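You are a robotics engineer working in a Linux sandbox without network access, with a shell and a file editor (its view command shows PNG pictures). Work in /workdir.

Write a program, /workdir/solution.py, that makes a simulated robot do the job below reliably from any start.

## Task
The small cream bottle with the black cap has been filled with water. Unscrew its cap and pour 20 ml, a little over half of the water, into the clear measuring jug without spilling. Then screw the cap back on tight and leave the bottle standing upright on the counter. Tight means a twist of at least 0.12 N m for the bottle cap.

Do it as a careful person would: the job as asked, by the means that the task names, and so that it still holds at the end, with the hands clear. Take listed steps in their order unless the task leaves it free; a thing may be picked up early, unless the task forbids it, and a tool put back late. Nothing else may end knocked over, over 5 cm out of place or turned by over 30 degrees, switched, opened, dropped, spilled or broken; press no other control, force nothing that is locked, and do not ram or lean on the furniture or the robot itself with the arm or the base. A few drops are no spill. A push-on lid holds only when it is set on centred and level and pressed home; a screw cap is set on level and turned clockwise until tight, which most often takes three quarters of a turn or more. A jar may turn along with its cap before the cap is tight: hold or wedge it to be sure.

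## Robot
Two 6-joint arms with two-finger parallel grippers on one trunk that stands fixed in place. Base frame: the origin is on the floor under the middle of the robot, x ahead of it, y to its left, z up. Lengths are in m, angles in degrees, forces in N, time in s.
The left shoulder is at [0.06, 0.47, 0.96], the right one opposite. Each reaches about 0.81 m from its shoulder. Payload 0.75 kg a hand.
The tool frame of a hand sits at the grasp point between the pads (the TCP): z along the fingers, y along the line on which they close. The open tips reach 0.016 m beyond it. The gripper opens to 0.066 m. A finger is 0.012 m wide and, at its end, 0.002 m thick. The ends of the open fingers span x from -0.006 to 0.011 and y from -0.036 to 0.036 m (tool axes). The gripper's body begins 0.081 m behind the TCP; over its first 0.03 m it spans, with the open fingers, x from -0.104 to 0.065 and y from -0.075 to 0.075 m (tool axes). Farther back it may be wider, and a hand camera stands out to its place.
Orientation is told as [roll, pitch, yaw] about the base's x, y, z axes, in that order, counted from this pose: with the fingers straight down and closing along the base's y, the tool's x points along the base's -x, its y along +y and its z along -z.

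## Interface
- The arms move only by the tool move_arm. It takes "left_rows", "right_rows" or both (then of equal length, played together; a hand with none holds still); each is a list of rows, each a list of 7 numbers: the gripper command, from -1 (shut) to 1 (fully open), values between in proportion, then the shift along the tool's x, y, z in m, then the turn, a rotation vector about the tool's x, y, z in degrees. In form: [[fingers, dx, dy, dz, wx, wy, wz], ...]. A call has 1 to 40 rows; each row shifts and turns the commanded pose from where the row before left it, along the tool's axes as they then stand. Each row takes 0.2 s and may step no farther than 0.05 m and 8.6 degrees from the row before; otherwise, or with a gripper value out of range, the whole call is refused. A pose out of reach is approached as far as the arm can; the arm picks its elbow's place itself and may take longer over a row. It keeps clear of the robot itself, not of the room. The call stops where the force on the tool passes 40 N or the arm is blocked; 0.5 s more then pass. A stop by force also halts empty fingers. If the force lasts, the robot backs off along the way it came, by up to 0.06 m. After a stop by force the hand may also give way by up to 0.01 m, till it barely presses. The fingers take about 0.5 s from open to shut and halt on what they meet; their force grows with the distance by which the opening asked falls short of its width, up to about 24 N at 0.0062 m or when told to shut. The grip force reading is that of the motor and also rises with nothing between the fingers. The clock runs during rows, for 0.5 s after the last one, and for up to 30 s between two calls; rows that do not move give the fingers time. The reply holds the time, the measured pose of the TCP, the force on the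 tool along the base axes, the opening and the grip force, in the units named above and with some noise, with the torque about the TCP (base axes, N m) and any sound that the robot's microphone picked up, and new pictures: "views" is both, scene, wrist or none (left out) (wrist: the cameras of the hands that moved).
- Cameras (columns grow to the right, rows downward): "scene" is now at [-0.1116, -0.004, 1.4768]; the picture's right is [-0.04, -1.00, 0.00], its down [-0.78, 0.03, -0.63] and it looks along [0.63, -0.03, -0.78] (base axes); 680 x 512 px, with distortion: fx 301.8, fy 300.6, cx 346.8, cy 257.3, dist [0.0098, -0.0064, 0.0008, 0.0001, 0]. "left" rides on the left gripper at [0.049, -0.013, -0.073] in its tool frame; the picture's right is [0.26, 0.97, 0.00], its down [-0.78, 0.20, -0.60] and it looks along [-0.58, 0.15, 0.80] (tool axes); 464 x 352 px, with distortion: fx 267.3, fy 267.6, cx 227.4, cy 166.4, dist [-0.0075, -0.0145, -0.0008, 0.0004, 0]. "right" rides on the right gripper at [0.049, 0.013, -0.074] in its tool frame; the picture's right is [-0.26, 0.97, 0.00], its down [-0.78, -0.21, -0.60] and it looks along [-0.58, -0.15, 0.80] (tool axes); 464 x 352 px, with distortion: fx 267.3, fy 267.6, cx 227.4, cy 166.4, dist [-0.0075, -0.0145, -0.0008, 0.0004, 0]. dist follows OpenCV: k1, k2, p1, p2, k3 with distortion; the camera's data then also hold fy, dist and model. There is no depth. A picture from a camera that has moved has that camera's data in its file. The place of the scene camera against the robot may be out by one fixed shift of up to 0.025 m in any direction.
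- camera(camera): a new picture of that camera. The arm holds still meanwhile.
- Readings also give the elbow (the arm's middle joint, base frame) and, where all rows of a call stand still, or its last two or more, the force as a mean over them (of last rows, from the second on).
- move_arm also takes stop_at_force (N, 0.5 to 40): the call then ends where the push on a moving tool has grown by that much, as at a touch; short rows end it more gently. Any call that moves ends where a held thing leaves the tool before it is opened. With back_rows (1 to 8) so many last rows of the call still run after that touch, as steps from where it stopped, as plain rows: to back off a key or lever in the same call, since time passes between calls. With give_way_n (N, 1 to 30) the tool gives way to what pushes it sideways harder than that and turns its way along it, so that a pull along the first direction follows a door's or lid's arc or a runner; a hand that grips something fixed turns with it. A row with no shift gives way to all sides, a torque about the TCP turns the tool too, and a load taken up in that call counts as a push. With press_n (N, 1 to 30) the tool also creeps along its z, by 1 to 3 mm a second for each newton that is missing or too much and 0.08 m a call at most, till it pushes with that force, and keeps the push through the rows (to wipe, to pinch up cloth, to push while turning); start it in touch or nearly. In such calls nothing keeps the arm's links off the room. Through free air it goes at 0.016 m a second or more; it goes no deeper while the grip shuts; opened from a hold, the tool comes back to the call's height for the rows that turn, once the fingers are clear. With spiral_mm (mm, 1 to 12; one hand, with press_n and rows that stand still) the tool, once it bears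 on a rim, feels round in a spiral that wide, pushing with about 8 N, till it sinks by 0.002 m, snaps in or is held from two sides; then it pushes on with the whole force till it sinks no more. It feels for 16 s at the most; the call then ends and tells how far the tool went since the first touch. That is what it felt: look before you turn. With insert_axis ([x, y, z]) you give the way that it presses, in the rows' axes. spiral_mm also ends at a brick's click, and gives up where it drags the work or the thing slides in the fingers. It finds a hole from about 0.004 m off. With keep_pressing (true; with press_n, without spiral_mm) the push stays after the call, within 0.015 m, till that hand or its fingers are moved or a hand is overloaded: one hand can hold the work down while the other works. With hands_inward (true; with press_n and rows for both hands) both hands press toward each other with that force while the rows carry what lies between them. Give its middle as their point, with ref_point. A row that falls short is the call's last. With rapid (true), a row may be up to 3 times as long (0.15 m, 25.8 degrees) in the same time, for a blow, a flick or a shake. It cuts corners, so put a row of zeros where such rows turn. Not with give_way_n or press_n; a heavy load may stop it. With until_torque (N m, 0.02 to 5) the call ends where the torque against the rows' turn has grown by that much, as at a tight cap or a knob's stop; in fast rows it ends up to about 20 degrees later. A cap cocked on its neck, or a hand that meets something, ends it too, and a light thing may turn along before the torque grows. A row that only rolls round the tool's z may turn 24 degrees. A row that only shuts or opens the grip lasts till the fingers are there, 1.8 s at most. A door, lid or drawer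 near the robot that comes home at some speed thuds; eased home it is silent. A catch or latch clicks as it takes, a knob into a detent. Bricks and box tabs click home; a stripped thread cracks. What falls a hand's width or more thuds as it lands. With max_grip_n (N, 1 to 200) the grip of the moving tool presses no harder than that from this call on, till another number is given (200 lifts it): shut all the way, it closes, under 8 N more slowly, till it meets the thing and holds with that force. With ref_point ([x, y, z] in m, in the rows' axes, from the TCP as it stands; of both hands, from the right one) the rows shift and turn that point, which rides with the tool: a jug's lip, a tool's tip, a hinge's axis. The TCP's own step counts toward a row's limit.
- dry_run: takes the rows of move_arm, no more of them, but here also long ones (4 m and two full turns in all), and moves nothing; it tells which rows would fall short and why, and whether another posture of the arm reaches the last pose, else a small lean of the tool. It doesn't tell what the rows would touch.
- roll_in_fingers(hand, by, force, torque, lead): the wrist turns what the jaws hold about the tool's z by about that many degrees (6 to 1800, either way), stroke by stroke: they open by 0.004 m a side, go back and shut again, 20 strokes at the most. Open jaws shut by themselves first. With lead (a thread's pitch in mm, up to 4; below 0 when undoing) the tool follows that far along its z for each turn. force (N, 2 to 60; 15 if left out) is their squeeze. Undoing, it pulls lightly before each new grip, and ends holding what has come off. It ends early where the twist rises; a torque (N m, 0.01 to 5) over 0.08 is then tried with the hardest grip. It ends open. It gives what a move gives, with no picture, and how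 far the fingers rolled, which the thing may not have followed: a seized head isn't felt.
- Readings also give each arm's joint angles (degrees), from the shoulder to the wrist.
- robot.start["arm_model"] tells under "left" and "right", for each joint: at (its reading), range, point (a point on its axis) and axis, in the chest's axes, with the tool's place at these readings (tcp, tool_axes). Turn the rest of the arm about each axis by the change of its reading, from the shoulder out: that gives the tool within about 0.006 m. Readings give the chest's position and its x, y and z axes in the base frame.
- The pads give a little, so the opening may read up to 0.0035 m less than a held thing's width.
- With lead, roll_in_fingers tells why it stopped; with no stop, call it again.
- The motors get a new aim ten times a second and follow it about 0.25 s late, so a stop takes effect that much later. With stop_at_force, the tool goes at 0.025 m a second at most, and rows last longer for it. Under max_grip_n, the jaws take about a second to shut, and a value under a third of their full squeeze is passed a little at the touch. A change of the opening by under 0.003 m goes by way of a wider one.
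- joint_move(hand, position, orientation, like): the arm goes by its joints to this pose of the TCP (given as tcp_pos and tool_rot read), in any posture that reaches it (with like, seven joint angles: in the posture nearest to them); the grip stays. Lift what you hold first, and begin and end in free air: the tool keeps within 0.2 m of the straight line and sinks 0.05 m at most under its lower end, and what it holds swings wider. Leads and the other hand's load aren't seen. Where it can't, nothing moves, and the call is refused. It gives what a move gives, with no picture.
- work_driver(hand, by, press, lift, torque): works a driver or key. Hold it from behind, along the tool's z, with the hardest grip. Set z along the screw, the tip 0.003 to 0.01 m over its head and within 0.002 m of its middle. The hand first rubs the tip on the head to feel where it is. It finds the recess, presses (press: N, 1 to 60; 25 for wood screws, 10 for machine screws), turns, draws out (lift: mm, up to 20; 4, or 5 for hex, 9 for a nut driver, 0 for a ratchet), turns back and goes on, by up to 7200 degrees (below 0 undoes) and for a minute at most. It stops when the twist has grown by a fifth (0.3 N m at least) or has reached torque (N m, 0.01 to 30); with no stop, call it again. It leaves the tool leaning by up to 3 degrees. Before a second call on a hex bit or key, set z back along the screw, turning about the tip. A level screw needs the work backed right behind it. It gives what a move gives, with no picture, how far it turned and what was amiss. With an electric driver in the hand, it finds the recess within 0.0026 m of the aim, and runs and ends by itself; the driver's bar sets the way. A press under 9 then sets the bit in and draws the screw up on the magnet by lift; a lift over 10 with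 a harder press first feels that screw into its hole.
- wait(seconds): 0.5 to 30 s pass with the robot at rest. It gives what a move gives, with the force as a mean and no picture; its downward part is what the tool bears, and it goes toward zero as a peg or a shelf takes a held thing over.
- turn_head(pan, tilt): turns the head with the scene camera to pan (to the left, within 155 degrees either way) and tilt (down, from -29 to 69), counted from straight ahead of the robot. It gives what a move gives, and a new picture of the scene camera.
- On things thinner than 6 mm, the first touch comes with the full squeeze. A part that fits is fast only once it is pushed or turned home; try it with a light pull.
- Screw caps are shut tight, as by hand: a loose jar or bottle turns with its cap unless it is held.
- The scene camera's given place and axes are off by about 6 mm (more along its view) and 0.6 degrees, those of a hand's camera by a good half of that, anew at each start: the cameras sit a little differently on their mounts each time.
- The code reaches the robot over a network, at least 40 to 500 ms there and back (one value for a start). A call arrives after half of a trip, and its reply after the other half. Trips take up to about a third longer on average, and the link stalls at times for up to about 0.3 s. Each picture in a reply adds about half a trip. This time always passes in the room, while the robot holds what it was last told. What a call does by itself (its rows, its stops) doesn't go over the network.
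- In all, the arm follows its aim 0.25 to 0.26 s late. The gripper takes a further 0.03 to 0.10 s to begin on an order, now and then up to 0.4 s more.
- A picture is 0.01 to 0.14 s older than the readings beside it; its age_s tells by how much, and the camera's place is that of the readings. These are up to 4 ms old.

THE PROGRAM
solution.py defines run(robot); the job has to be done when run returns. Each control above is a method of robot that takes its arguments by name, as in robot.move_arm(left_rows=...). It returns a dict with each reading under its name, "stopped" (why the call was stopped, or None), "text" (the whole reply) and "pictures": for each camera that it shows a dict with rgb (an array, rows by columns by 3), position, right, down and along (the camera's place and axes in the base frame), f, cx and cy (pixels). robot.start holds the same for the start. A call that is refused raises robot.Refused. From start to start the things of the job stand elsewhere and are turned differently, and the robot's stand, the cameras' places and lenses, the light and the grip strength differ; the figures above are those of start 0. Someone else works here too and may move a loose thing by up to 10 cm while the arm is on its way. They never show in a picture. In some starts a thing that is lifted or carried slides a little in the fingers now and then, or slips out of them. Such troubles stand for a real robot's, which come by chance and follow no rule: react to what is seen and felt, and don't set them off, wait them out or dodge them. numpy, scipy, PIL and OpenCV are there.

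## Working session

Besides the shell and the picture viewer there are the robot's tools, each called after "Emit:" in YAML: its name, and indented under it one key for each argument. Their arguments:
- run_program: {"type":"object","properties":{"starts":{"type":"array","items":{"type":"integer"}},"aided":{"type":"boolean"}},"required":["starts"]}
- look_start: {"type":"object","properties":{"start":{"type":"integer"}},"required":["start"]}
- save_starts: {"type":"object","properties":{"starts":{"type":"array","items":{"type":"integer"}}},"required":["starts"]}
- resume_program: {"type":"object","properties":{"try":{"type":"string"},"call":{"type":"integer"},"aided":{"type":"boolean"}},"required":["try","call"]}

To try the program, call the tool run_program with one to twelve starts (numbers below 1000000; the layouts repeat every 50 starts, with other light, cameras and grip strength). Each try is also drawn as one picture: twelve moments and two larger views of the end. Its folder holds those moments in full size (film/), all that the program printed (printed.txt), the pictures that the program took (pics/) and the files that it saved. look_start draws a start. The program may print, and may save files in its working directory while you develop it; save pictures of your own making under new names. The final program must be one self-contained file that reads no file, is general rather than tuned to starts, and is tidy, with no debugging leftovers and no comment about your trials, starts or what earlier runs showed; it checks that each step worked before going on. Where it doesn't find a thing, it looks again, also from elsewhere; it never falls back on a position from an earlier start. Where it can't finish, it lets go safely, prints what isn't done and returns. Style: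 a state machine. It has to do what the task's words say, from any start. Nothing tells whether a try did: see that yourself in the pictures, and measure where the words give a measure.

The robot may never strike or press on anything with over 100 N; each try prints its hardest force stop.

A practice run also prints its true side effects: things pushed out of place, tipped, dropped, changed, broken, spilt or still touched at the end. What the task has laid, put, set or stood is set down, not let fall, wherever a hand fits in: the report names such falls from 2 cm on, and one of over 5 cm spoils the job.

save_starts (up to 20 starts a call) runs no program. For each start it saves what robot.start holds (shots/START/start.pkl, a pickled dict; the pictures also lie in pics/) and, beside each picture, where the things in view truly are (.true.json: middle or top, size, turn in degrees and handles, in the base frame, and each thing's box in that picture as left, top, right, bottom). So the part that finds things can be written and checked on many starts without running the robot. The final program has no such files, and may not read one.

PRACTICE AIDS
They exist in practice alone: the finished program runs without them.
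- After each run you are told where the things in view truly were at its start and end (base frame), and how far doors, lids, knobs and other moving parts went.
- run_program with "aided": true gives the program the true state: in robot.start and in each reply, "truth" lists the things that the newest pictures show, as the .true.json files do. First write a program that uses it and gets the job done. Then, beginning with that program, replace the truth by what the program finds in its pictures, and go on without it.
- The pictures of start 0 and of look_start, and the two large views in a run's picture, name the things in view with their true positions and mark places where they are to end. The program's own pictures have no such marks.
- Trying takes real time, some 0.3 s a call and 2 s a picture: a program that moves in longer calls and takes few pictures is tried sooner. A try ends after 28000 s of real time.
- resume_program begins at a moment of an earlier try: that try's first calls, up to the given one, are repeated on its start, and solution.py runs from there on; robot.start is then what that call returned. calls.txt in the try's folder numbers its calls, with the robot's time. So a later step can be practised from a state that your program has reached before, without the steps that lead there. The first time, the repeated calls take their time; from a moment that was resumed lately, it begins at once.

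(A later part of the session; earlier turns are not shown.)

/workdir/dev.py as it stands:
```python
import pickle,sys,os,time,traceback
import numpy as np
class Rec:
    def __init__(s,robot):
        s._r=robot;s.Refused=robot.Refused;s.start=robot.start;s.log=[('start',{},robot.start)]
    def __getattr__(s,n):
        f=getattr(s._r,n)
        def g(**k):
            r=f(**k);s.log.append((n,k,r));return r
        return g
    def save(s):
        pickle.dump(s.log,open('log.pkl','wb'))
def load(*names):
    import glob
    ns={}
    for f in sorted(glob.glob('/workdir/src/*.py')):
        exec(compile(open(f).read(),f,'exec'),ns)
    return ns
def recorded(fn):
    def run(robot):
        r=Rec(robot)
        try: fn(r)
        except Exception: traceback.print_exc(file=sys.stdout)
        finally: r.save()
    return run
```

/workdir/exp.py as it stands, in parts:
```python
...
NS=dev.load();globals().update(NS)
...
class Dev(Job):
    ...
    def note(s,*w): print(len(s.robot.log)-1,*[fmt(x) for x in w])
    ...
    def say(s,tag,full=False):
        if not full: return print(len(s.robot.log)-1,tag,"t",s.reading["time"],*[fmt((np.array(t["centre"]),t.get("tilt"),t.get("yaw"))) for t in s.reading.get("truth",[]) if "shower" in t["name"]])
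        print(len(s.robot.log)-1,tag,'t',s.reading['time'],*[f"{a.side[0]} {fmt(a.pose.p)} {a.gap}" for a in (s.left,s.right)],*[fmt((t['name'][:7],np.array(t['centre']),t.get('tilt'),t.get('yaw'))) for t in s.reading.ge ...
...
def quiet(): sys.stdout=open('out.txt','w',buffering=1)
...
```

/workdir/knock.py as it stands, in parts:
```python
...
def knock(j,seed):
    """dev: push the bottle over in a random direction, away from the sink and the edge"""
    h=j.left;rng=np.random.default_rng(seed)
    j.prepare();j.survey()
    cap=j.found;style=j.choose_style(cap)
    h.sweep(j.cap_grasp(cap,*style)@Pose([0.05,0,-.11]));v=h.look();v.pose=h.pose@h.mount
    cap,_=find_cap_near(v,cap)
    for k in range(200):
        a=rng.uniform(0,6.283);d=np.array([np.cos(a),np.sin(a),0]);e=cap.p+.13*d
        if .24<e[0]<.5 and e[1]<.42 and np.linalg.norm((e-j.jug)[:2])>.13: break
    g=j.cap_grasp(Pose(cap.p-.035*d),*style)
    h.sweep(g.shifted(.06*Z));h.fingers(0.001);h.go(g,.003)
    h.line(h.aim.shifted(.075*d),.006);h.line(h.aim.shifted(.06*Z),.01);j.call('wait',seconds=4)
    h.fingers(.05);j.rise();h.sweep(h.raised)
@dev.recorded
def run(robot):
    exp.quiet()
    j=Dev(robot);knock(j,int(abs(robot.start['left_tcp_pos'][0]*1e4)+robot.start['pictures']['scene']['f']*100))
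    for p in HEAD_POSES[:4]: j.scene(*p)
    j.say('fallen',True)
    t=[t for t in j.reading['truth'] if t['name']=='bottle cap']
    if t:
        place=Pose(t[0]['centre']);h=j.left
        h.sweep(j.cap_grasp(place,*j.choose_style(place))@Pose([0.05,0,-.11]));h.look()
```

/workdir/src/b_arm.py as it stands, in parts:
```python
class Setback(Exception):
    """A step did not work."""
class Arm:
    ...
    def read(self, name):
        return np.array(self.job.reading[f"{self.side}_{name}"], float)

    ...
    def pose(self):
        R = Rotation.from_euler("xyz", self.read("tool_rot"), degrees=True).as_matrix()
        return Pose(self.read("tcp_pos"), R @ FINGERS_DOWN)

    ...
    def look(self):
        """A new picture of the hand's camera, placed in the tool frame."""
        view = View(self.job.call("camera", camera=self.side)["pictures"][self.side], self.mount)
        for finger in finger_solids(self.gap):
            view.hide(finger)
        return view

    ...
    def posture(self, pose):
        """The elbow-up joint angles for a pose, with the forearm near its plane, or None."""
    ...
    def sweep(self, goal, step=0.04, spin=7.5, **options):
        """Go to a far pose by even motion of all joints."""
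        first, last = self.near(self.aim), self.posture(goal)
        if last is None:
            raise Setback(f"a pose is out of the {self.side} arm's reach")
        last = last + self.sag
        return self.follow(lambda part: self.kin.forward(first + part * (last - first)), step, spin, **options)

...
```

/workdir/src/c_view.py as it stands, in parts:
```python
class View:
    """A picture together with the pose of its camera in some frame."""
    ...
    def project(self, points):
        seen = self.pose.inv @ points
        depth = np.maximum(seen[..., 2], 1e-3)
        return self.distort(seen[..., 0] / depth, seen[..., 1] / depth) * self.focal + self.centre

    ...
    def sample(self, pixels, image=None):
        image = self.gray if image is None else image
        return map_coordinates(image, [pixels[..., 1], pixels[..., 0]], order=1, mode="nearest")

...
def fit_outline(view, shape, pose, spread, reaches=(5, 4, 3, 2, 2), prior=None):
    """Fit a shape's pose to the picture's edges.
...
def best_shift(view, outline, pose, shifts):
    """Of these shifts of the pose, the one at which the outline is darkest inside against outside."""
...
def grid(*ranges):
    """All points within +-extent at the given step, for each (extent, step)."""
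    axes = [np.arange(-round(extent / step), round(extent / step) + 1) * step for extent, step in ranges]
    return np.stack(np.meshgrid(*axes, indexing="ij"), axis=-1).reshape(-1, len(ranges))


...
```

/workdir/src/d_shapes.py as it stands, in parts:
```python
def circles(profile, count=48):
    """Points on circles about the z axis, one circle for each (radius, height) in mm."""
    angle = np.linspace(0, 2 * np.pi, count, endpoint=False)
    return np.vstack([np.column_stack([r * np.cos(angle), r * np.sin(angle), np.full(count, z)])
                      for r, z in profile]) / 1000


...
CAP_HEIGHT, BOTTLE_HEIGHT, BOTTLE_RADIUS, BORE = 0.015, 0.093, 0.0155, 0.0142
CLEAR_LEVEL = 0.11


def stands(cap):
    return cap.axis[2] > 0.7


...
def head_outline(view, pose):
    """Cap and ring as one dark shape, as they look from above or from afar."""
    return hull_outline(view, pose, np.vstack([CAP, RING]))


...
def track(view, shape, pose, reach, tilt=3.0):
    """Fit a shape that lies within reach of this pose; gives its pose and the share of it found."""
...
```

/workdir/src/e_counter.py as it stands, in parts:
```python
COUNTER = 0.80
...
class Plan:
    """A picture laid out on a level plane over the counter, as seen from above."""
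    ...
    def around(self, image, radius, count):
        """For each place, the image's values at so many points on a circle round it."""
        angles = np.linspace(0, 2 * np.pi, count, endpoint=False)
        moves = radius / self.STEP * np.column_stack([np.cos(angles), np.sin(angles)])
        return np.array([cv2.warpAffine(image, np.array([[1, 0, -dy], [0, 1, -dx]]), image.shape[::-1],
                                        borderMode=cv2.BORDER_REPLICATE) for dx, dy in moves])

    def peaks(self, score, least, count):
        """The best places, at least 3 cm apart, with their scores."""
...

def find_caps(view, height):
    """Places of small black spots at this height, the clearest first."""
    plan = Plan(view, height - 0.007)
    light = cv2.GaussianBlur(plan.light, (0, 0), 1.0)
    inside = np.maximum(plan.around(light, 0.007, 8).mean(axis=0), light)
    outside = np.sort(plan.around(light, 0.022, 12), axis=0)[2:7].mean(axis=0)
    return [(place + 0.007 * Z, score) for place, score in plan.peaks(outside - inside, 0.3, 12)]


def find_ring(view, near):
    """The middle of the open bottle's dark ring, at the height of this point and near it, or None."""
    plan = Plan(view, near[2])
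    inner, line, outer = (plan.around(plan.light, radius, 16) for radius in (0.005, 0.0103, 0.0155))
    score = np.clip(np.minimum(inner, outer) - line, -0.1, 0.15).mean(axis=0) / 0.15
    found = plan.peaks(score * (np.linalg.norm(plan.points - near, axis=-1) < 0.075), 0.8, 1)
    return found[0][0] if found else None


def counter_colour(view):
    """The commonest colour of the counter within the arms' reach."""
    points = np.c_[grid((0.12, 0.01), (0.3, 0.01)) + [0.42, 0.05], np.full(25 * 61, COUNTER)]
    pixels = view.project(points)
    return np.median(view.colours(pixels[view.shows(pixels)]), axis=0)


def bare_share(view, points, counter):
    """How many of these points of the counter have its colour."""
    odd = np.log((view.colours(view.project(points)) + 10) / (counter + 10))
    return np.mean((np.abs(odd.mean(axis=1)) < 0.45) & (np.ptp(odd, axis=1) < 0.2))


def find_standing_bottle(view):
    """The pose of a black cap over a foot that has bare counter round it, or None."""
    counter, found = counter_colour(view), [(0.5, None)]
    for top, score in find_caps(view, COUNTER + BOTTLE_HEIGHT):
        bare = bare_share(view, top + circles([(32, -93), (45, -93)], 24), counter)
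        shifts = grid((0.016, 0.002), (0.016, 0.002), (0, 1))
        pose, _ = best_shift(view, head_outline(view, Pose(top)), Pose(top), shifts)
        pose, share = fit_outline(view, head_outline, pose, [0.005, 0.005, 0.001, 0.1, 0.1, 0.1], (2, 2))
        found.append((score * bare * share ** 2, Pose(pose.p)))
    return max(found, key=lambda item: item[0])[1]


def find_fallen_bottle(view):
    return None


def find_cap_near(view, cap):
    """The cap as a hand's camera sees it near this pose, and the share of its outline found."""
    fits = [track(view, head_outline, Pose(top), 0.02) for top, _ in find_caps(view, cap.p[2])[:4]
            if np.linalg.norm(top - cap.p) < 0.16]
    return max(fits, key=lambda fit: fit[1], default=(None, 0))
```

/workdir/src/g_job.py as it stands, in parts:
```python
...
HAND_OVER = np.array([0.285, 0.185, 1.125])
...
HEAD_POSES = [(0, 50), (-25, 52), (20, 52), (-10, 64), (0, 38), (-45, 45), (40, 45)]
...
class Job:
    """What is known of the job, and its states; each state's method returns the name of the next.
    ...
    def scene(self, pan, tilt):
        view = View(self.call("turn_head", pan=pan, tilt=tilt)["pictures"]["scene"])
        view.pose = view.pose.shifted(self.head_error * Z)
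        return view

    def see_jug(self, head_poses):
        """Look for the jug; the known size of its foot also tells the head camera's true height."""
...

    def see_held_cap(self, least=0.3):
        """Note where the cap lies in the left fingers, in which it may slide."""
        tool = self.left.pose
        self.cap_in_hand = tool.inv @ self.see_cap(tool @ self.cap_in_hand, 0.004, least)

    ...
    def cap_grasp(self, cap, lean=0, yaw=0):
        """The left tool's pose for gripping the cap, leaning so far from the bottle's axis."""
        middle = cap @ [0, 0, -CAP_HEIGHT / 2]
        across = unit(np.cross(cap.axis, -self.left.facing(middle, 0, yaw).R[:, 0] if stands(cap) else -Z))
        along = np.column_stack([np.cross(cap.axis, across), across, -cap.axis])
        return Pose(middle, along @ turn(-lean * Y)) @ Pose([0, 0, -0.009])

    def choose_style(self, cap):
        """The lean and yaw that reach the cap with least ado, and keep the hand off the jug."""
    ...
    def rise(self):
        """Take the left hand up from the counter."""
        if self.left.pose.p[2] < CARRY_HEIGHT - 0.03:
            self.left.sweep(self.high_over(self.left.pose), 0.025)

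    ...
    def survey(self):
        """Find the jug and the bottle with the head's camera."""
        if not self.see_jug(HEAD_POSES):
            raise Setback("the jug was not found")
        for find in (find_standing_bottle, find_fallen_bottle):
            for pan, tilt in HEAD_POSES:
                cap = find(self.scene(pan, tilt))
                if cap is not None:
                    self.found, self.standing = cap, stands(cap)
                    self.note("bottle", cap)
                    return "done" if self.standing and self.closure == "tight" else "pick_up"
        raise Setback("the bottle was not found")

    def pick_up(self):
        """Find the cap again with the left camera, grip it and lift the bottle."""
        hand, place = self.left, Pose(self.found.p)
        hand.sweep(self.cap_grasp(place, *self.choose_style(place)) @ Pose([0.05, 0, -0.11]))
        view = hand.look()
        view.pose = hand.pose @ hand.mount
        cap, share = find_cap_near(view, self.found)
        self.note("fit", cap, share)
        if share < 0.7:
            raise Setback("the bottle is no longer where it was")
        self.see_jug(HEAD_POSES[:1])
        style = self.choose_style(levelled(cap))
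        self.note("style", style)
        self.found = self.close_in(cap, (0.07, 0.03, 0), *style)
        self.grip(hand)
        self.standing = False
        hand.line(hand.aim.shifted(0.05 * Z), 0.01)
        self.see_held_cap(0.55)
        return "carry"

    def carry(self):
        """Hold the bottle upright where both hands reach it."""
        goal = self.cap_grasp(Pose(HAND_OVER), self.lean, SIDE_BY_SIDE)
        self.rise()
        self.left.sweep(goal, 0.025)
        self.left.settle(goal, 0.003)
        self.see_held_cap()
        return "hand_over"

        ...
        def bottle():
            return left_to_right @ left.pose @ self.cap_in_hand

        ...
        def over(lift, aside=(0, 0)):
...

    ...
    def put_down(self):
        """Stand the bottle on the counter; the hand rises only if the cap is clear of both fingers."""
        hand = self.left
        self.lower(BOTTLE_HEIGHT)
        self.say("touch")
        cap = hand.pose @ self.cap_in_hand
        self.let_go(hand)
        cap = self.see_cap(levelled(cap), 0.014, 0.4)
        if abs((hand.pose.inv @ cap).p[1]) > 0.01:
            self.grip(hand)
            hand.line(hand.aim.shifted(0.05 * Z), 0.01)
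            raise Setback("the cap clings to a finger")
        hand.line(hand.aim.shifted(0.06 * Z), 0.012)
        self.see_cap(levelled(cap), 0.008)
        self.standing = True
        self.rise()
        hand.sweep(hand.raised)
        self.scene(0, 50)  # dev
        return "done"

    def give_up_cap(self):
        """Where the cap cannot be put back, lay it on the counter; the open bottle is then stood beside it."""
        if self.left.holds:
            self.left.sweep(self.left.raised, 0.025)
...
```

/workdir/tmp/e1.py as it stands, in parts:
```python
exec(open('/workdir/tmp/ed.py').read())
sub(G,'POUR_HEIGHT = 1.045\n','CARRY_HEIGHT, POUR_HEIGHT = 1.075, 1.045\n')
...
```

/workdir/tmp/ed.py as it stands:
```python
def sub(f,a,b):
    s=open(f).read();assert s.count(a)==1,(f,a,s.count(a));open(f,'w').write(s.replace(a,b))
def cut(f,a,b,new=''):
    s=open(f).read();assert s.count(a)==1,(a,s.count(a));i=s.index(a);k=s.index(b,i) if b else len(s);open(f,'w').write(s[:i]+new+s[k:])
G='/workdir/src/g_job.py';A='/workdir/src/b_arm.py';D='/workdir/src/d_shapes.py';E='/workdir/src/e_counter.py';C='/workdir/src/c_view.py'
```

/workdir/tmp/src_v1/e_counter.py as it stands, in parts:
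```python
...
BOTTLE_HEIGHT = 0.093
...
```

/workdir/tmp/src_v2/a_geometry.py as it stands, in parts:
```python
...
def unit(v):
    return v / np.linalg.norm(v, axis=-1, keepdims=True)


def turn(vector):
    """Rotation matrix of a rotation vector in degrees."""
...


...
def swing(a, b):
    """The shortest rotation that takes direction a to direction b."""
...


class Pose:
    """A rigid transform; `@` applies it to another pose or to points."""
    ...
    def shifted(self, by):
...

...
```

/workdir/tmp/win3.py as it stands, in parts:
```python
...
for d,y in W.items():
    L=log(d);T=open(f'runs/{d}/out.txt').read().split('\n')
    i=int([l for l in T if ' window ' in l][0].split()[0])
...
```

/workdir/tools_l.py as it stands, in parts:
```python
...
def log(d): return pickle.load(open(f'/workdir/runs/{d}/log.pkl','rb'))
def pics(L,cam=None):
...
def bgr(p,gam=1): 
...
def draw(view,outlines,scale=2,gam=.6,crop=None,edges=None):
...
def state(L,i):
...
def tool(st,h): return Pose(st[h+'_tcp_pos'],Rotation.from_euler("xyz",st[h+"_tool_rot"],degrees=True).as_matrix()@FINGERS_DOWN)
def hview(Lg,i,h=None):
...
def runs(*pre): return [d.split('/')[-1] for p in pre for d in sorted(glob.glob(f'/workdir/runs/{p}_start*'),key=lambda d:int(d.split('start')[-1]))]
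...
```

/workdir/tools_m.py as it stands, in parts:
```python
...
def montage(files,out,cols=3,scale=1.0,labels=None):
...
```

```bash
cd /workdir; cat runs/031_start105/out.txt | tail; cat > tmp/x.py <<'E'
from tools_l import *
ims=[];lab=[]
for d in runs('031'):
    Lg=log(d)
    if len(Lg)<20: continue
    P=pics(Lg,'scene')[-4];st=state(Lg,P[0])
    T=[t for i,(n,k,r) in enumerate(Lg) for t in r.get('truth',[]) if 'shower gel' in t['name']][-1]
    v=View(P[2]);u=v.project(np.array(T['centre']))
    ims.append(draw(v,[],4,.7,(u[0]-58,u[1]-44,116,88)));lab.append(d[-3:])
    if 'left' in Lg[-1][2]['pictures']: ims.append(bgr(Lg[-1][2]['pictures']['left'],.7));lab.append(d[-3:])
montage(ims,'tmp/a.png',4,1,lab)
E
./py tmp/x.py
```

```text
         ~~^^^
  File "solution.py", line 21, in run
    j=Dev(robot);knock(j,int(abs(robot.start['left_tcp_pos'][0]*1e4)+robot.start['pictures']['scene']['f']*100))
                 ~~~~~^^^^^^^^^^^^^^^^^^^^^^^^^^^^^^^^^^^^^^^^^^^^^^^^^^^^^^^^^^^^^^^^^^^^^^^^^^^^^^^^^^^^^^^^^^
  File "solution.py", line 15, in knock
    h.sweep(g.shifted(.06*Z));h.fingers(0.001);h.go(g,.003)
    ~~~~~~~^^^^^^^^^^^^^^^^^^
  File "/workdir/src/b_arm.py", line 145, in sweep
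    raise Setback(f"a pose is out of the {self.side} arm's reach")
Setback: a pose is out of the left arm's reach
```

View /workdir/tmp/a.png

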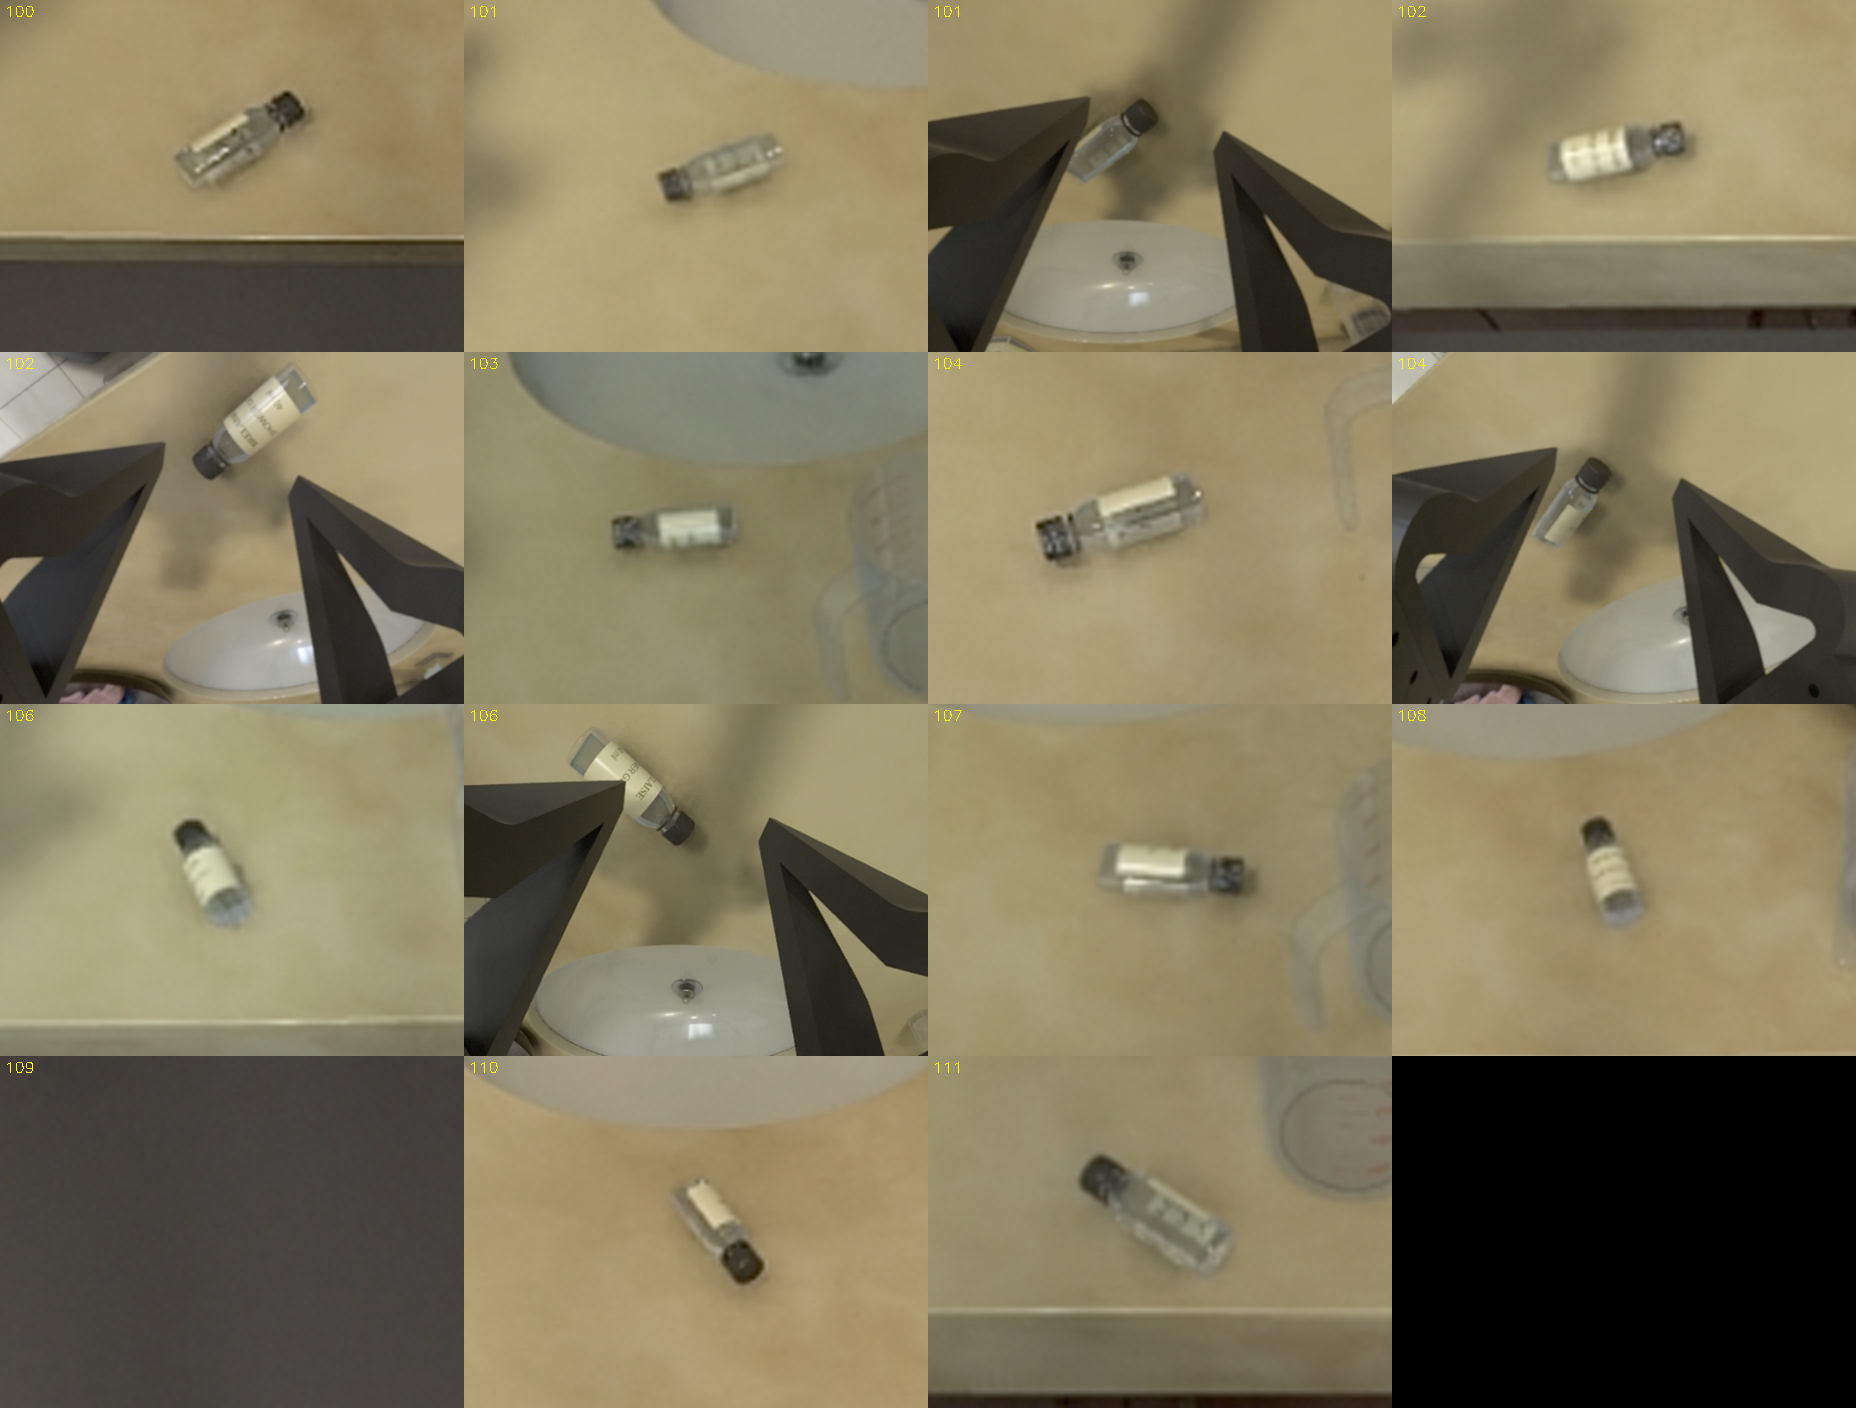

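```bash
cd /workdir; cat > tmp/e2.py <<'E'
exec(open('/workdir/tmp/ed.py').read())
cut(E,'def find_caps(view, height):','def find_ring(','''def find_caps(view, height):
    """The middles of small black spots at this height, the clearest first, with their scores."""
    plan = Plan(view, height)
    light = cv2.GaussianBlur(plan.light, (0, 0), 1.0)
    inside = np.maximum(plan.around(light, 0.007, 8).mean(axis=0), light)
    outside = np.sort(plan.around(light, 0.022, 12), axis=0)[2:7].mean(axis=0)
    return plan.peaks(outside - inside, 0.3, 12)


''')
cut(E,'def find_standing_bottle(view):',None,'''def find_standing_bottle(view):
    """The pose of a black cap over a foot that has bare counter round it, or None."""
    counter, found = counter_colour(view), [(0.5, None)]
    for middle, score in find_caps(view, COUNTER + BOTTLE_HEIGHT - CAP_HEIGHT / 2):
        cap = Pose(middle) @ MIDDLE_TO_TOP
        bare = bare_share(view, cap @ circles([(32, -93), (45, -93)], 24), counter)
        cap, _ = best_shift(view, head_outline(view, cap), cap, grid((0.016, 0.002), (0.016, 0.002), (0, 1)))
        cap, share = fit_outline(view, head_outline, cap, [0.005, 0.005, 0.001, 0.1, 0.1, 0.1], (2, 2))
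        found.append((score * bare * share ** 2, Pose(cap.p)))
    return max(found, key=lambda item: item[0])[1]


def find_fallen_bottle(view):
    """The pose of a black cap at the end of a greyish body that lies on bare counter, or None."""
    counter, found = counter_colour(view), [(0.03, None)]
    blue = np.log((view.rgb[..., 2] + 10) / (view.rgb[..., 0] + 10))
    body = grid((0, 1), (0.008, 0.004), (0.028, 0.004)) - 0.058 * Z
    sides = np.vstack([body + 0.034 * Y, body - 0.034 * Y, body - 0.068 * Z])
    for middle, score in find_caps(view, COUNTER + BOTTLE_RADIUS):
        for heading in range(0, 360, 6):
            cap = Pose(middle, turn(heading * Z) @ turn(90 * Y)) @ MIDDLE_TO_TOP
            inside, beside = (view.sample(view.project(cap @ points), blue).mean() for points in (body, sides))
            found.append((score * (inside - beside) * bare_share(view, cap @ sides, counter) ** 2, cap))
    return max(found, key=lambda item: item[0])[1]


def find_cap_near(view, guess):
    """The cap as a hand's camera sees it near this pose and at its height, or None."""
    found = [(0.7, None)]
    for middle, _ in find_caps(view, (guess @ MIDDLE_TO_TOP.inv).p[2])[:4]:
        cap, share = track(view, head_outline, Pose(middle, guess.R) @ MIDDLE_TO_TOP, 0.02)
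        if np.linalg.norm(middle - guess.p) < 0.16 and abs(cap.p[2] - guess.p[2]) < 0.035:
            found.append((share, cap))
    return max(found, key=lambda item: item[0])[1]
''')
sub(D,'CLEAR_LEVEL = 0.11\n','MIDDLE_TO_TOP = Pose(CAP_HEIGHT / 2 * Z)\nCLEAR_LEVEL = 0.11\n')
cut(G,'        for find in (find_standing_bottle','        self.see_jug(HEAD_POSES[:1])\n        style','''        for pan, tilt in HEAD_POSES:
            view = self.scene(pan, tilt)
            for guess in (find_standing_bottle(view), find_fallen_bottle(view)):
                cap = guess and self.look_closer(guess)
                self.note("bottle", guess, cap)
                if cap:
                    self.found, self.standing = cap, stands(cap)
                    return "withdraw" if self.standing and self.closure == "tight" else "pick_up"
        raise Setback("the bottle was not found")

    def pick_up(self):
        """Grip the cap with the left hand and lift the bottle."""
        hand, cap = self.left, self.found
''')
sub(G,'''"""Find the jug and the bottle with the head's camera."""''','''"""Find the jug and the bottle, which may have fallen over."""''')
sub(G,'''    def see_held_cap(''','''    def look_closer(self, guess):
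        """The cap's pose as the left camera sees it from above this guess; None if it is not there."""
        hand, place = self.left, Pose(guess.p)
        hand.sweep(self.cap_grasp(place, *self.choose_style(place)) @ Pose([0.05, 0, -0.11]))
        view = hand.look()
        view.pose = hand.pose @ hand.mount
        cap = find_cap_near(view, guess)
        if cap is None:
            hand.sweep(hand.raised)
        return cap

    def see_held_cap(''')
sub(G,'''        self.standing = True
        self.rise()
        hand.sweep(hand.raised)
        self.scene(0, 50)  # dev
        return "done"
''','''        self.standing = True
        return "withdraw"

    def withdraw(self):
        self.rise()
        self.left.sweep(self.left.raised)
        self.scene(0, 50)  # dev
        return "done"
''')
sub(G,'''        self.rise()
        self.closure = "bare"
        return "come_back" if self.right.holds else "done"''','''        self.rise()
        self.closure = "bare"
        return "come_back" if self.right.holds else "withdraw"''')
sub(G,"middle = cap @ [0, 0, -CAP_HEIGHT / 2]","middle = (cap @ MIDDLE_TO_TOP.inv).p")
E
python tmp/e2.py
cat > tmp/x.py <<'E'
from tools_l import *
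import time
import tools_l
src=open('src/e_counter.py').read().replace('return max(found, key=lambda item: item[0])[1]','return sorted(found, key=lambda item: -item[0])')
exec(src)
ims=[];lab=[]
for d in runs('031'):
    Lg=log(d)
    if len(Lg)<20: continue
    T=[t for i,(n,k,r) in enumerate(Lg) for t in r.get('truth',[]) if 'shower gel' in t['name']][-1];c=np.array(T['centre'])
    he=[float(l.split()[-1]) for l in open(f'runs/{d}/out.txt') if ' jug ' in l][0]
    for n,P in enumerate(pics(Lg,'scene')[-4:]):
        v=View(P[2]);v.pose=v.pose.shifted(he*Z);t0=time.time()
        F=find_fallen_bottle(v);t1=time.time()-t0;S=find_standing_bottle(v)
        f=F[0];o=[x[0] for x in F if x[1] is not None and f[1] is not None and np.linalg.norm(x[1].p-f[1].p)>.04]
        print(d[-3:],P[0],f'{f[0]:.3f} other {o[0] if o else 0:.3f}',None if f[1] is None else (f[1]@[0,0,-.048]-c)*1000,None if f[1] is None else f[1].axis,'stand',f'{S[0][0]:.2f}',f'{t1:.1f}s')
        if n==0: G=f[1];GS=S[0][1]
    if 'left' in Lg[-1][2]['pictures']:
        v,st=hview(Lg,len(Lg)-1);v.pose=tool(st,'left')@v.pose
        for g in (G,GS):
            if g: 
                r=find_cap_near(v,g)[0];print('    hand',r[0],r[1] and (r[1].p,r[1].axis),[t['centre'] for t in st['truth'] if t['name']=='bottle cap'])
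E
./py tmp/x.py
```

```text
100 22 0.186 other 0.028 [12.9   -4.903 -0.5  ] [ 0.669 -0.743  0.   ] stand 0.50 1.2s
100 23 0.196 other 0.035 [12.195 -8.235 -0.5  ] [ 0.588 -0.809  0.   ] stand 0.50 1.3s
100 24 0.181 other 0.032 [18.9   -0.903 -0.5  ] [ 0.669 -0.743  0.   ] stand 0.50 1.1s
100 25 0.204 other 0.033 [12.195 -6.235 -0.5  ] [ 0.588 -0.809  0.   ] stand 0.50 1.2s
101 23 0.153 other 0.047 [ -8.195 -25.765  -0.5  ] [-0.588  0.809  0.   ] stand 0.50 1.2s
101 24 0.148 other 0.048 [-14.9   -27.097  -0.5  ] [-0.669  0.743  0.   ] stand 0.50 1.2s
101 25 0.159 other 0.044 [ -4.9   -25.097  -0.5  ] [-0.669  0.743  0.   ] stand 0.50 0.9s
101 26 0.148 other 0.058 [-14.195 -29.765  -0.5  ] [-0.588  0.809  0.   ] stand 0.50 1.0s
    hand 1.0 (array([0.428, 0.262, 0.808]), array([-0.462,  0.886,  0.029])) [[0.433, 0.25, 0.815]]
102 22 0.058 other 0.038 [ -88.903 -317.9     -0.5  ] [-0.743 -0.669  0.   ] stand 0.50 1.2s
102 23 0.110 other 0.057 [ 0.58  -3.385 -0.5  ] [ 0.208 -0.978  0.   ] stand 0.50 1.2s
102 24 0.040 other 0.037 [ -90.903 -303.9     -0.5  ] [-0.743 -0.669  0.   ] stand 0.50 1.0s
102 25 0.095 other 0.035 [ 2.767 -2.722 -0.5  ] [ 0.105 -0.995  0.   ] stand 0.50 1.1s
    hand 0.7 None [[0.335, 0.262, 0.815]]
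103 24 0.042 other 0.041 [-251.903 -223.9     -0.5  ] [-0.743 -0.669  0.   ] stand 0.50 1.2s
103 25 0.069 other 0.044 [ 54.233 413.278  -0.5  ] [-0.105 -0.995  0.   ] stand 0.50 1.1s
103 26 0.041 other 0.039 [-255.903   -3.9     -0.5  ] [-0.743 -0.669  0.   ] stand 0.50 0.9s
103 27 0.037 other 0.035 [-251.235 -231.195   -0.5  ] [-0.809 -0.588  0.   ] stand 0.50 1.0s
104 22 0.141 other 0.039 [-6.58  15.385 -0.5  ] [-0.208  0.978  0.   ] stand 0.50 1.0s
104 23 0.142 other 0.047 [-2.58  17.385 -0.5  ] [-0.208  0.978  0.   ] stand 0.50 1.2s
104 24 0.144 other 0.040 [-12.75   11.926  -0.5  ] [-0.5    0.866  0.   ] stand 0.50 0.9s
104 25 0.172 other 0.036 [-6.75  17.926 -0.5  ] [-0.5    0.866  0.   ] stand 0.50 1.0s
    hand 0.9777777777777777 (array([0.379, 0.201, 0.811]), array([-0.436,  0.899, -0.043])) [[0.381, 0.199, 0.815]]
106 22 0.149 other 0.046 [ 2.235 15.195 -0.5  ] [0.809 0.588 0.   ] stand 0.50 1.1s
106 23 0.134 other 0.055 [ 4.235 17.195 -0.5  ] [0.809 0.588 0.   ] stand 0.50 1.1s
106 24 0.147 other 0.034 [ 0.235 13.195 -0.5  ] [0.809 0.588 0.   ] stand 0.50 1.3s
106 25 0.128 other 0.027 [ 4.235 19.195 -0.5  ] [0.809 0.588 0.   ] stand 0.50 1.1s
    hand 0.8333333333333334 (array([0.426, 0.261, 0.814]), array([0.846, 0.524, 0.096])) [[0.412, 0.257, 0.815]]
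107 22 0.147 other 0.024 [-10.767  -7.722  -0.5  ] [-0.105 -0.995  0.   ] stand 0.50 1.0s
107 23 0.146 other 0.007 [-14.767  -9.722  -0.5  ] [-0.105 -0.995  0.   ] stand 0.50 0.9s
107 24 0.129 other 0.028 [-6.58  -2.385 -0.5  ] [-0.208 -0.978  0.   ] stand 0.50 1.0s
107 25 0.154 other 0.027 [-12.767  -5.722  -0.5  ] [-0.105 -0.995  0.   ] stand 0.50 1.1s
108 22 0.186 other 0.034 [ 3.001  9.527 -0.5  ] [0.914 0.407 0.   ] stand 0.50 1.2s
108 23 0.157 other 0.054 [ 3.482 13.485 -0.5  ] [0.951 0.309 0.   ] stand 0.50 1.3s
108 24 0.163 other 0.044 [ 5.001  7.527 -0.5  ] [0.914 0.407 0.   ] stand 0.50 1.1s
108 25 0.160 other 0.028 [ 7.001  9.527 -0.5  ] [0.914 0.407 0.   ] stand 0.50 1.3s
109 22 0.072 other 0.052 [ -82.9   -268.097  799.5  ] [-0.669  0.743  0.   ] stand 0.50 1.2s
109 23 0.061 other 0.053 [ -81.903 -281.1    799.5  ] [-0.743  0.669  0.   ] stand 0.50 1.2s
109 24 0.076 other 0.058 [ -88.195 -254.765  799.5  ] [-0.588  0.809  0.   ] stand 0.50 1.1s
109 25 0.076 other 0.062 [ -85.903 -267.1    799.5  ] [-0.743  0.669  0.   ] stand 0.50 1.3s
110 22 0.226 other 0.079 [-12.926 -12.75   -0.5  ] [-0.866 -0.5    0.   ] stand 0.50 1.1s
110 23 0.227 other 0.071 [-14.926 -14.75   -0.5  ] [-0.866 -0.5    0.   ] stand 0.50 1.3s
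110 24 0.223 other 0.082 [-15.235  -9.195  -0.5  ] [-0.809 -0.588  0.   ] stand 0.50 1.1s
110 25 0.231 other 0.067 [-16.926 -12.75   -0.5  ] [-0.866 -0.5    0.   ] stand 0.50 1.0s
111 23 0.201 other 0.037 [-4.1    5.903 -0.5  ] [0.669 0.743 0.   ] stand 0.50 1.3s
111 24 0.221 other 0.038 [-4.1    1.903 -0.5  ] [0.669 0.743 0.   ] stand 0.50 1.3s
111 25 0.199 other 0.043 [-8.805  7.235 -0.5  ] [0.588 0.809 0.   ] stand 0.50 1.2s
111 26 0.199 other 0.027 [ 1.195  3.235 -0.5  ] [0.588 0.809 0.   ] stand 0.50 1.3s
```

```bash
cd /workdir; cat > tmp/x.py <<'E'
from tools_l import *
def caps(view,height,rad,mode):
    plan = Plan(view, height)
    light = cv2.GaussianBlur(plan.light, (0, 0), 1.0)
    ring=plan.around(light, 0.007, 8).mean(axis=0)
    inside = np.maximum(ring, light) if mode==0 else (ring*3+light)/4
    outside = np.sort(plan.around(light, rad, 12), axis=0)[2:7].mean(axis=0)
    return plan.peaks(outside - inside, 0.05, 40)
for d in runs('031'):
    Lg=log(d)
    if len(Lg)<20 or d[-3:]=='109': continue
    T=[t for i,(n,k,r) in enumerate(Lg) for t in r.get('truth',[]) if 'shower gel' in t['name']][-1];c=np.array(T['centre'])
    he=[float(l.split()[-1]) for l in open(f'runs/{d}/out.txt') if ' jug ' in l][0]
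    V=[]
    for n,P in enumerate(pics(Lg,'scene')[-4:-2]):
        v=View(P[2]);v.pose=v.pose.shifted(he*Z);V.append(v)
    if 'left' in Lg[-1][2]['pictures']:
        v,st=hview(Lg,len(Lg)-1);v.pose=tool(st,'left')@v.pose;V.append(v)
    print(d[-3:],end=' ')
    for v in V:
        for m in (0,1):
            F=caps(v,.8155,.022,m);r=[(k,round(float(s),2)) for k,(p,s) in enumerate(F) if np.linalg.norm(p-c)<.07][:1];print(r,end=' ')
        print('|',end='')
    print()
Lg=log('031_start102');v,st=hview(Lg,len(Lg)-1);v.pose=tool(st,'left')@v.pose
p,s=track(v,head_outline,Pose([.337,.255,.815],swing(Z,unit(np.array([.2,-.98,0])))),.02);print(p.p,p.axis,s)
u=v.project(p.p);cv2.imwrite('tmp/a.png',draw(v,[(head_outline(v,p),p)],6,1,(u[0]-50,u[1]-60,120,100)))
E
./py tmp/x.py
```

```text
100 [(0, 0.9)] [(0, 0.92)] |[(0, 0.89)] [(0, 0.93)] |
101 [(3, 0.61)] [(2, 0.65)] |[(6, 0.57)] [(4, 0.65)] |[(0, 0.78)] [(1, 0.79)] |
102 [(12, 0.36)] [(11, 0.41)] |[(6, 0.48)] [(5, 0.57)] |[(1, 0.67)] [(2, 0.7)] |
103 [(13, 0.45)] [(6, 0.54)] |[(13, 0.49)] [(12, 0.51)] |
104 [(6, 0.57)] [(4, 0.64)] |[(7, 0.55)] [(5, 0.63)] |[(0, 0.83)] [(0, 0.85)] |
106 [(0, 1.16)] [(0, 1.17)] |[(0, 1.09)] [(0, 1.1)] |[(0, 0.8)] [(0, 0.81)] |
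107 [(0, 0.54)] [(0, 0.6)] |[(1, 0.54)] [(2, 0.57)] |
108 [(0, 1.09)] [(0, 1.1)] |[(0, 1.02)] [(0, 1.03)] |
110 [(1, 1.06)] [(1, 1.07)] |[(1, 1.06)] [(1, 1.07)] |
111 [(0, 0.87)] [(0, 0.88)] |[(0, 0.96)] [(0, 0.97)] |
[0.333 0.254 0.811] [ 0.302 -0.95   0.073] 0.8
```

View /workdir/tmp/a.png

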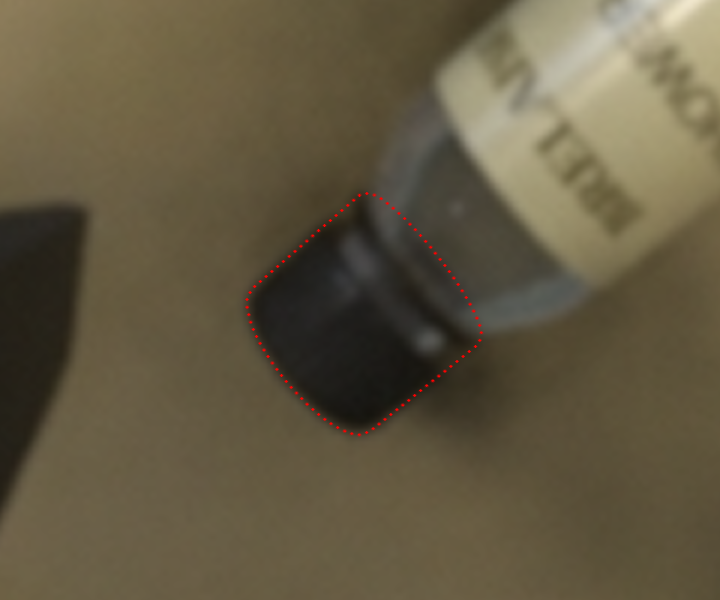

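```bash
cd /workdir; cat > tmp/e3.py <<'E'
exec(open('/workdir/tmp/ed.py').read())
sub(E,'0.3, 12)','0.3, 24)')
sub(E,'[(0.03, None)]','[(0.09, None)]')
sub(E,'found.append((score * (inside - beside)','found.append((np.sqrt(score) * (inside - beside)')
E
python tmp/e3.py
cat > tmp/x.py <<'E'
from tools_l import *
src=open('src/e_counter.py').read().replace('return max(found, key=lambda item: item[0])[1]','return sorted(found, key=lambda item: -item[0])').replace('(0.09, None)','(0.0,None)')
exec(src)
for d in runs('031'):
    Lg=log(d)
    if len(Lg)<20: continue
    T=[t for i,(n,k,r) in enumerate(Lg) for t in r.get('truth',[]) if 'shower gel' in t['name']][-1];c=np.array(T['centre'])
    he=[float(l.split()[-1]) for l in open(f'runs/{d}/out.txt') if ' jug ' in l][0]
    o=[]
    for n,P in enumerate(pics(Lg,'scene')[-4:]):
        v=View(P[2]);v.pose=v.pose.shifted(he*Z)
        F=[f for f in find_fallen_bottle(v) if f[1]]
        a=[s for s,p in F if np.linalg.norm(p@[0,0,-.048]-c)<.035];b=[s for s,p in F if np.linalg.norm(p@[0,0,-.048]-c)>.07]
        o.append(f'{max(a,default=0):.3f}/{max(b):.3f}')
    print(d[-3:],*o)
# reach of the hand-over pose for side grips
class R_:
    start=Lg[0][2]
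j=Job(R_)
for lean in (50,70,90):
    g=j.cap_grasp(Pose(HAND_OVER),lean,-50);print(lean,j.left.posture(g))
E
./py tmp/x.py
python - <<'E'
s=open('/workdir/knock.py').read()
s=s[:s.index('@dev.recorded')].replace(".24<e[0]<.5 and",".3<e[0]<.5 and")+'''class Stop(Exception): pass
class Short(Dev):
    def unscrew(s): s.say('STOPPED HERE',True);s.right.look();s.scene(0,50);return 'done'
@dev.recorded
def run(robot):
    exp.quiet()
    j=Short(robot);knock(j,int(abs(robot.start['left_tcp_pos'][0]*1e4)+robot.start['pictures']['scene']['f']*100))
    NS['Job']=lambda r:j
    NS['run'](robot)
'''
open('/workdir/knock.py','w').write(s)
E
cp knock.py solution.py
```

```text
100 0.196/0.039 0.207/0.045 0.185/0.041 0.213/0.043
101 0.197/0.063 0.196/0.081 0.198/0.064 0.191/0.085
102 0.142/0.072 0.158/0.081 0.143/0.056 0.149/0.055
103 0.192/0.059 0.205/0.094 0.174/0.056 0.187/0.053
104 0.187/0.058 0.193/0.064 0.189/0.054 0.212/0.053
106 0.138/0.052 0.129/0.076 0.140/0.042 0.123/0.038
107 0.200/0.033 0.198/0.025 0.183/0.039 0.204/0.037
108 0.178/0.051 0.155/0.074 0.163/0.057 0.158/0.044
109 0.000/0.068 0.000/0.070 0.000/0.069 0.000/0.075
110 0.219/0.068 0.221/0.074 0.215/0.069 0.223/0.071
111 0.216/0.041 0.225/0.050 0.218/0.046 0.212/0.037
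50 [ 26.544 -13.509 106.186  49.439  76.974 -82.463]
70 None
90 None
```

Emit:
run_program:
  starts: [100,101,102,103,104,106,108,110]
  aided: true

```text
start 100: the program ran to its end; ended at 21 s after 12 calls; force stops 0; side effects: none; picture: runs/032_start100/film.png
truly, at the start (base frame, m): shower gel bottle middle [0.241, 0.228, 0.845], turned 97.0 degrees; measuring jug middle [0.298, -0.219, 0.872], turned 107.0 degrees; bottle cap middle [0.241, 0.228, 0.886], turned 97.0 degrees
truly, at the end (base frame, m): shower gel bottle middle [0.241, 0.228, 0.845], turned 97.0 degrees; measuring jug middle [0.298, -0.219, 0.872], turned 107.0 degrees; bottle cap middle [0.241, 0.228, 0.886], turned 97.0 degrees; cleaning cloth middle [0.636, -0.245, 0.818]; round tray middle [0.642, -0.245, 0.815], turned -90.0 degrees

start 101: the program ran to its end; ended at 24 s after 12 calls; force stops 0; side effects: none; picture: runs/032_start101/film.png
truly, at the start (base frame, m): shower gel bottle middle [0.475, 0.162, 0.845], turned -165.0 degrees; measuring jug middle [0.378, -0.26, 0.872], turned 55.0 degrees; bottle cap middle [0.475, 0.162, 0.886], turned -165.0 degrees
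truly, at the end (base frame, m): shower gel bottle middle [0.475, 0.162, 0.845], turned -165.0 degrees; measuring jug middle [0.378, -0.26, 0.872], turned 55.0 degrees; bottle cap middle [0.475, 0.162, 0.886], turned -165.0 degrees; cleaning cloth middle [0.686, -0.296, 0.818]; round tray middle [0.692, -0.295, 0.815], turned -90.0 degrees

start 102: the program ran to its end; ended at 27 s after 12 calls; force stops 0; side effects: none; picture: runs/032_start102/film.png
truly, at the start (base frame, m): shower gel bottle middle [0.311, 0.356, 0.845], turned -132.0 degrees; measuring jug middle [0.398, -0.151, 0.872], turned 75.0 degrees; bottle cap middle [0.311, 0.356, 0.886], turned -132.0 degrees
truly, at the end (base frame, m): shower gel bottle middle [0.311, 0.356, 0.845], turned -132.0 degrees; measuring jug middle [0.398, -0.151, 0.872], turned 75.0 degrees; bottle cap middle [0.311, 0.356, 0.886], turned -132.0 degrees

start 103: the program ran to its end; ended at 31 s after 12 calls; force stops 0; side effects: none; picture: runs/032_start103/film.png
truly, at the start (base frame, m): shower gel bottle middle [0.477, 0.129, 0.845], turned -114.0 degrees; measuring jug middle [0.36, -0.007, 0.872], turned 134.0 degrees; bottle cap middle [0.477, 0.129, 0.886], turned -114.0 degrees
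truly, at the end (base frame, m): shower gel bottle middle [0.477, 0.129, 0.845], turned -114.0 degrees; measuring jug middle [0.36, -0.007, 0.872], turned 134.0 degrees; bottle cap middle [0.477, 0.129, 0.886], turned -114.0 degrees; cleaning cloth middle [0.686, -0.245, 0.818]; round tray middle [0.692, -0.245, 0.815], turned -90.0 degrees

start 104: the program ran to its end; ended at 26 s after 12 calls; force stops 0; side effects: none; picture: runs/032_start104/film.png
truly, at the start (base frame, m): shower gel bottle middle [0.418, 0.109, 0.845], turned 123.0 degrees; measuring jug middle [0.406, -0.043, 0.872], turned 109.0 degrees; bottle cap middle [0.418, 0.109, 0.886], turned 123.0 degrees
truly, at the end (base frame, m): shower gel bottle middle [0.418, 0.109, 0.845], turned 123.0 degrees; measuring jug middle [0.406, -0.043, 0.872], turned 109.0 degrees; bottle cap middle [0.418, 0.109, 0.886], turned 123.0 degrees; cleaning cloth middle [0.686, -0.245, 0.818]; round tray middle [0.692, -0.245, 0.815], turned -90.0 degrees

start 106: the program ran to its end; ended at 24 s after 12 calls; force stops 0; side effects: none; picture: runs/032_start106/film.png
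truly, at the start (base frame, m): shower gel bottle middle [0.328, 0.206, 0.845], turned -133.0 degrees; measuring jug middle [0.414, 0.003, 0.872], turned 154.0 degrees; bottle cap middle [0.328, 0.206, 0.886], turned -133.0 degrees
truly, at the end (base frame, m): shower gel bottle middle [0.328, 0.206, 0.845], turned -133.0 degrees; measuring jug middle [0.414, 0.003, 0.872], turned 154.0 degrees; bottle cap middle [0.328, 0.206, 0.886], turned -133.0 degrees; cleaning cloth middle [0.686, -0.245, 0.818]; round tray middle [0.692, -0.245, 0.815], turned -90.0 degrees

start 108: the program ran to its end; ended at 24 s after 12 calls; force stops 0; side effects: none; picture: runs/032_start108/film.png
truly, at the start (base frame, m): shower gel bottle middle [0.358, 0.046, 0.845], turned -62.0 degrees; measuring jug middle [0.378, -0.153, 0.872], turned 144.0 degrees; bottle cap middle [0.358, 0.046, 0.886], turned -62.0 degrees
truly, at the end (base frame, m): shower gel bottle middle [0.358, 0.046, 0.845], turned -62.0 degrees; measuring jug middle [0.378, -0.153, 0.872], turned 144.0 degrees; bottle cap middle [0.358, 0.046, 0.886], turned -62.0 degrees; cleaning cloth middle [0.686, -0.245, 0.818]

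start 110: the program ran to its end; ended at 23 s after 12 calls; force stops 0; side effects: none; picture: runs/032_start110/film.png
truly, at the start (base frame, m): shower gel bottle middle [0.531, 0.101, 0.845], turned 20.0 degrees; measuring jug middle [0.421, -0.288, 0.872], turned -143.0 degrees; bottle cap middle [0.531, 0.101, 0.886], turned 20.0 degrees
truly, at the end (base frame, m): shower gel bottle middle [0.531, 0.101, 0.845], turned 20.0 degrees; measuring jug middle [0.421, -0.288, 0.872], turned -143.0 degrees; bottle cap middle [0.531, 0.101, 0.886], turned 20.0 degrees; cleaning cloth middle [0.736, -0.295, 0.818]; round tray middle [0.742, -0.295, 0.815], turned -90.0 degrees
```

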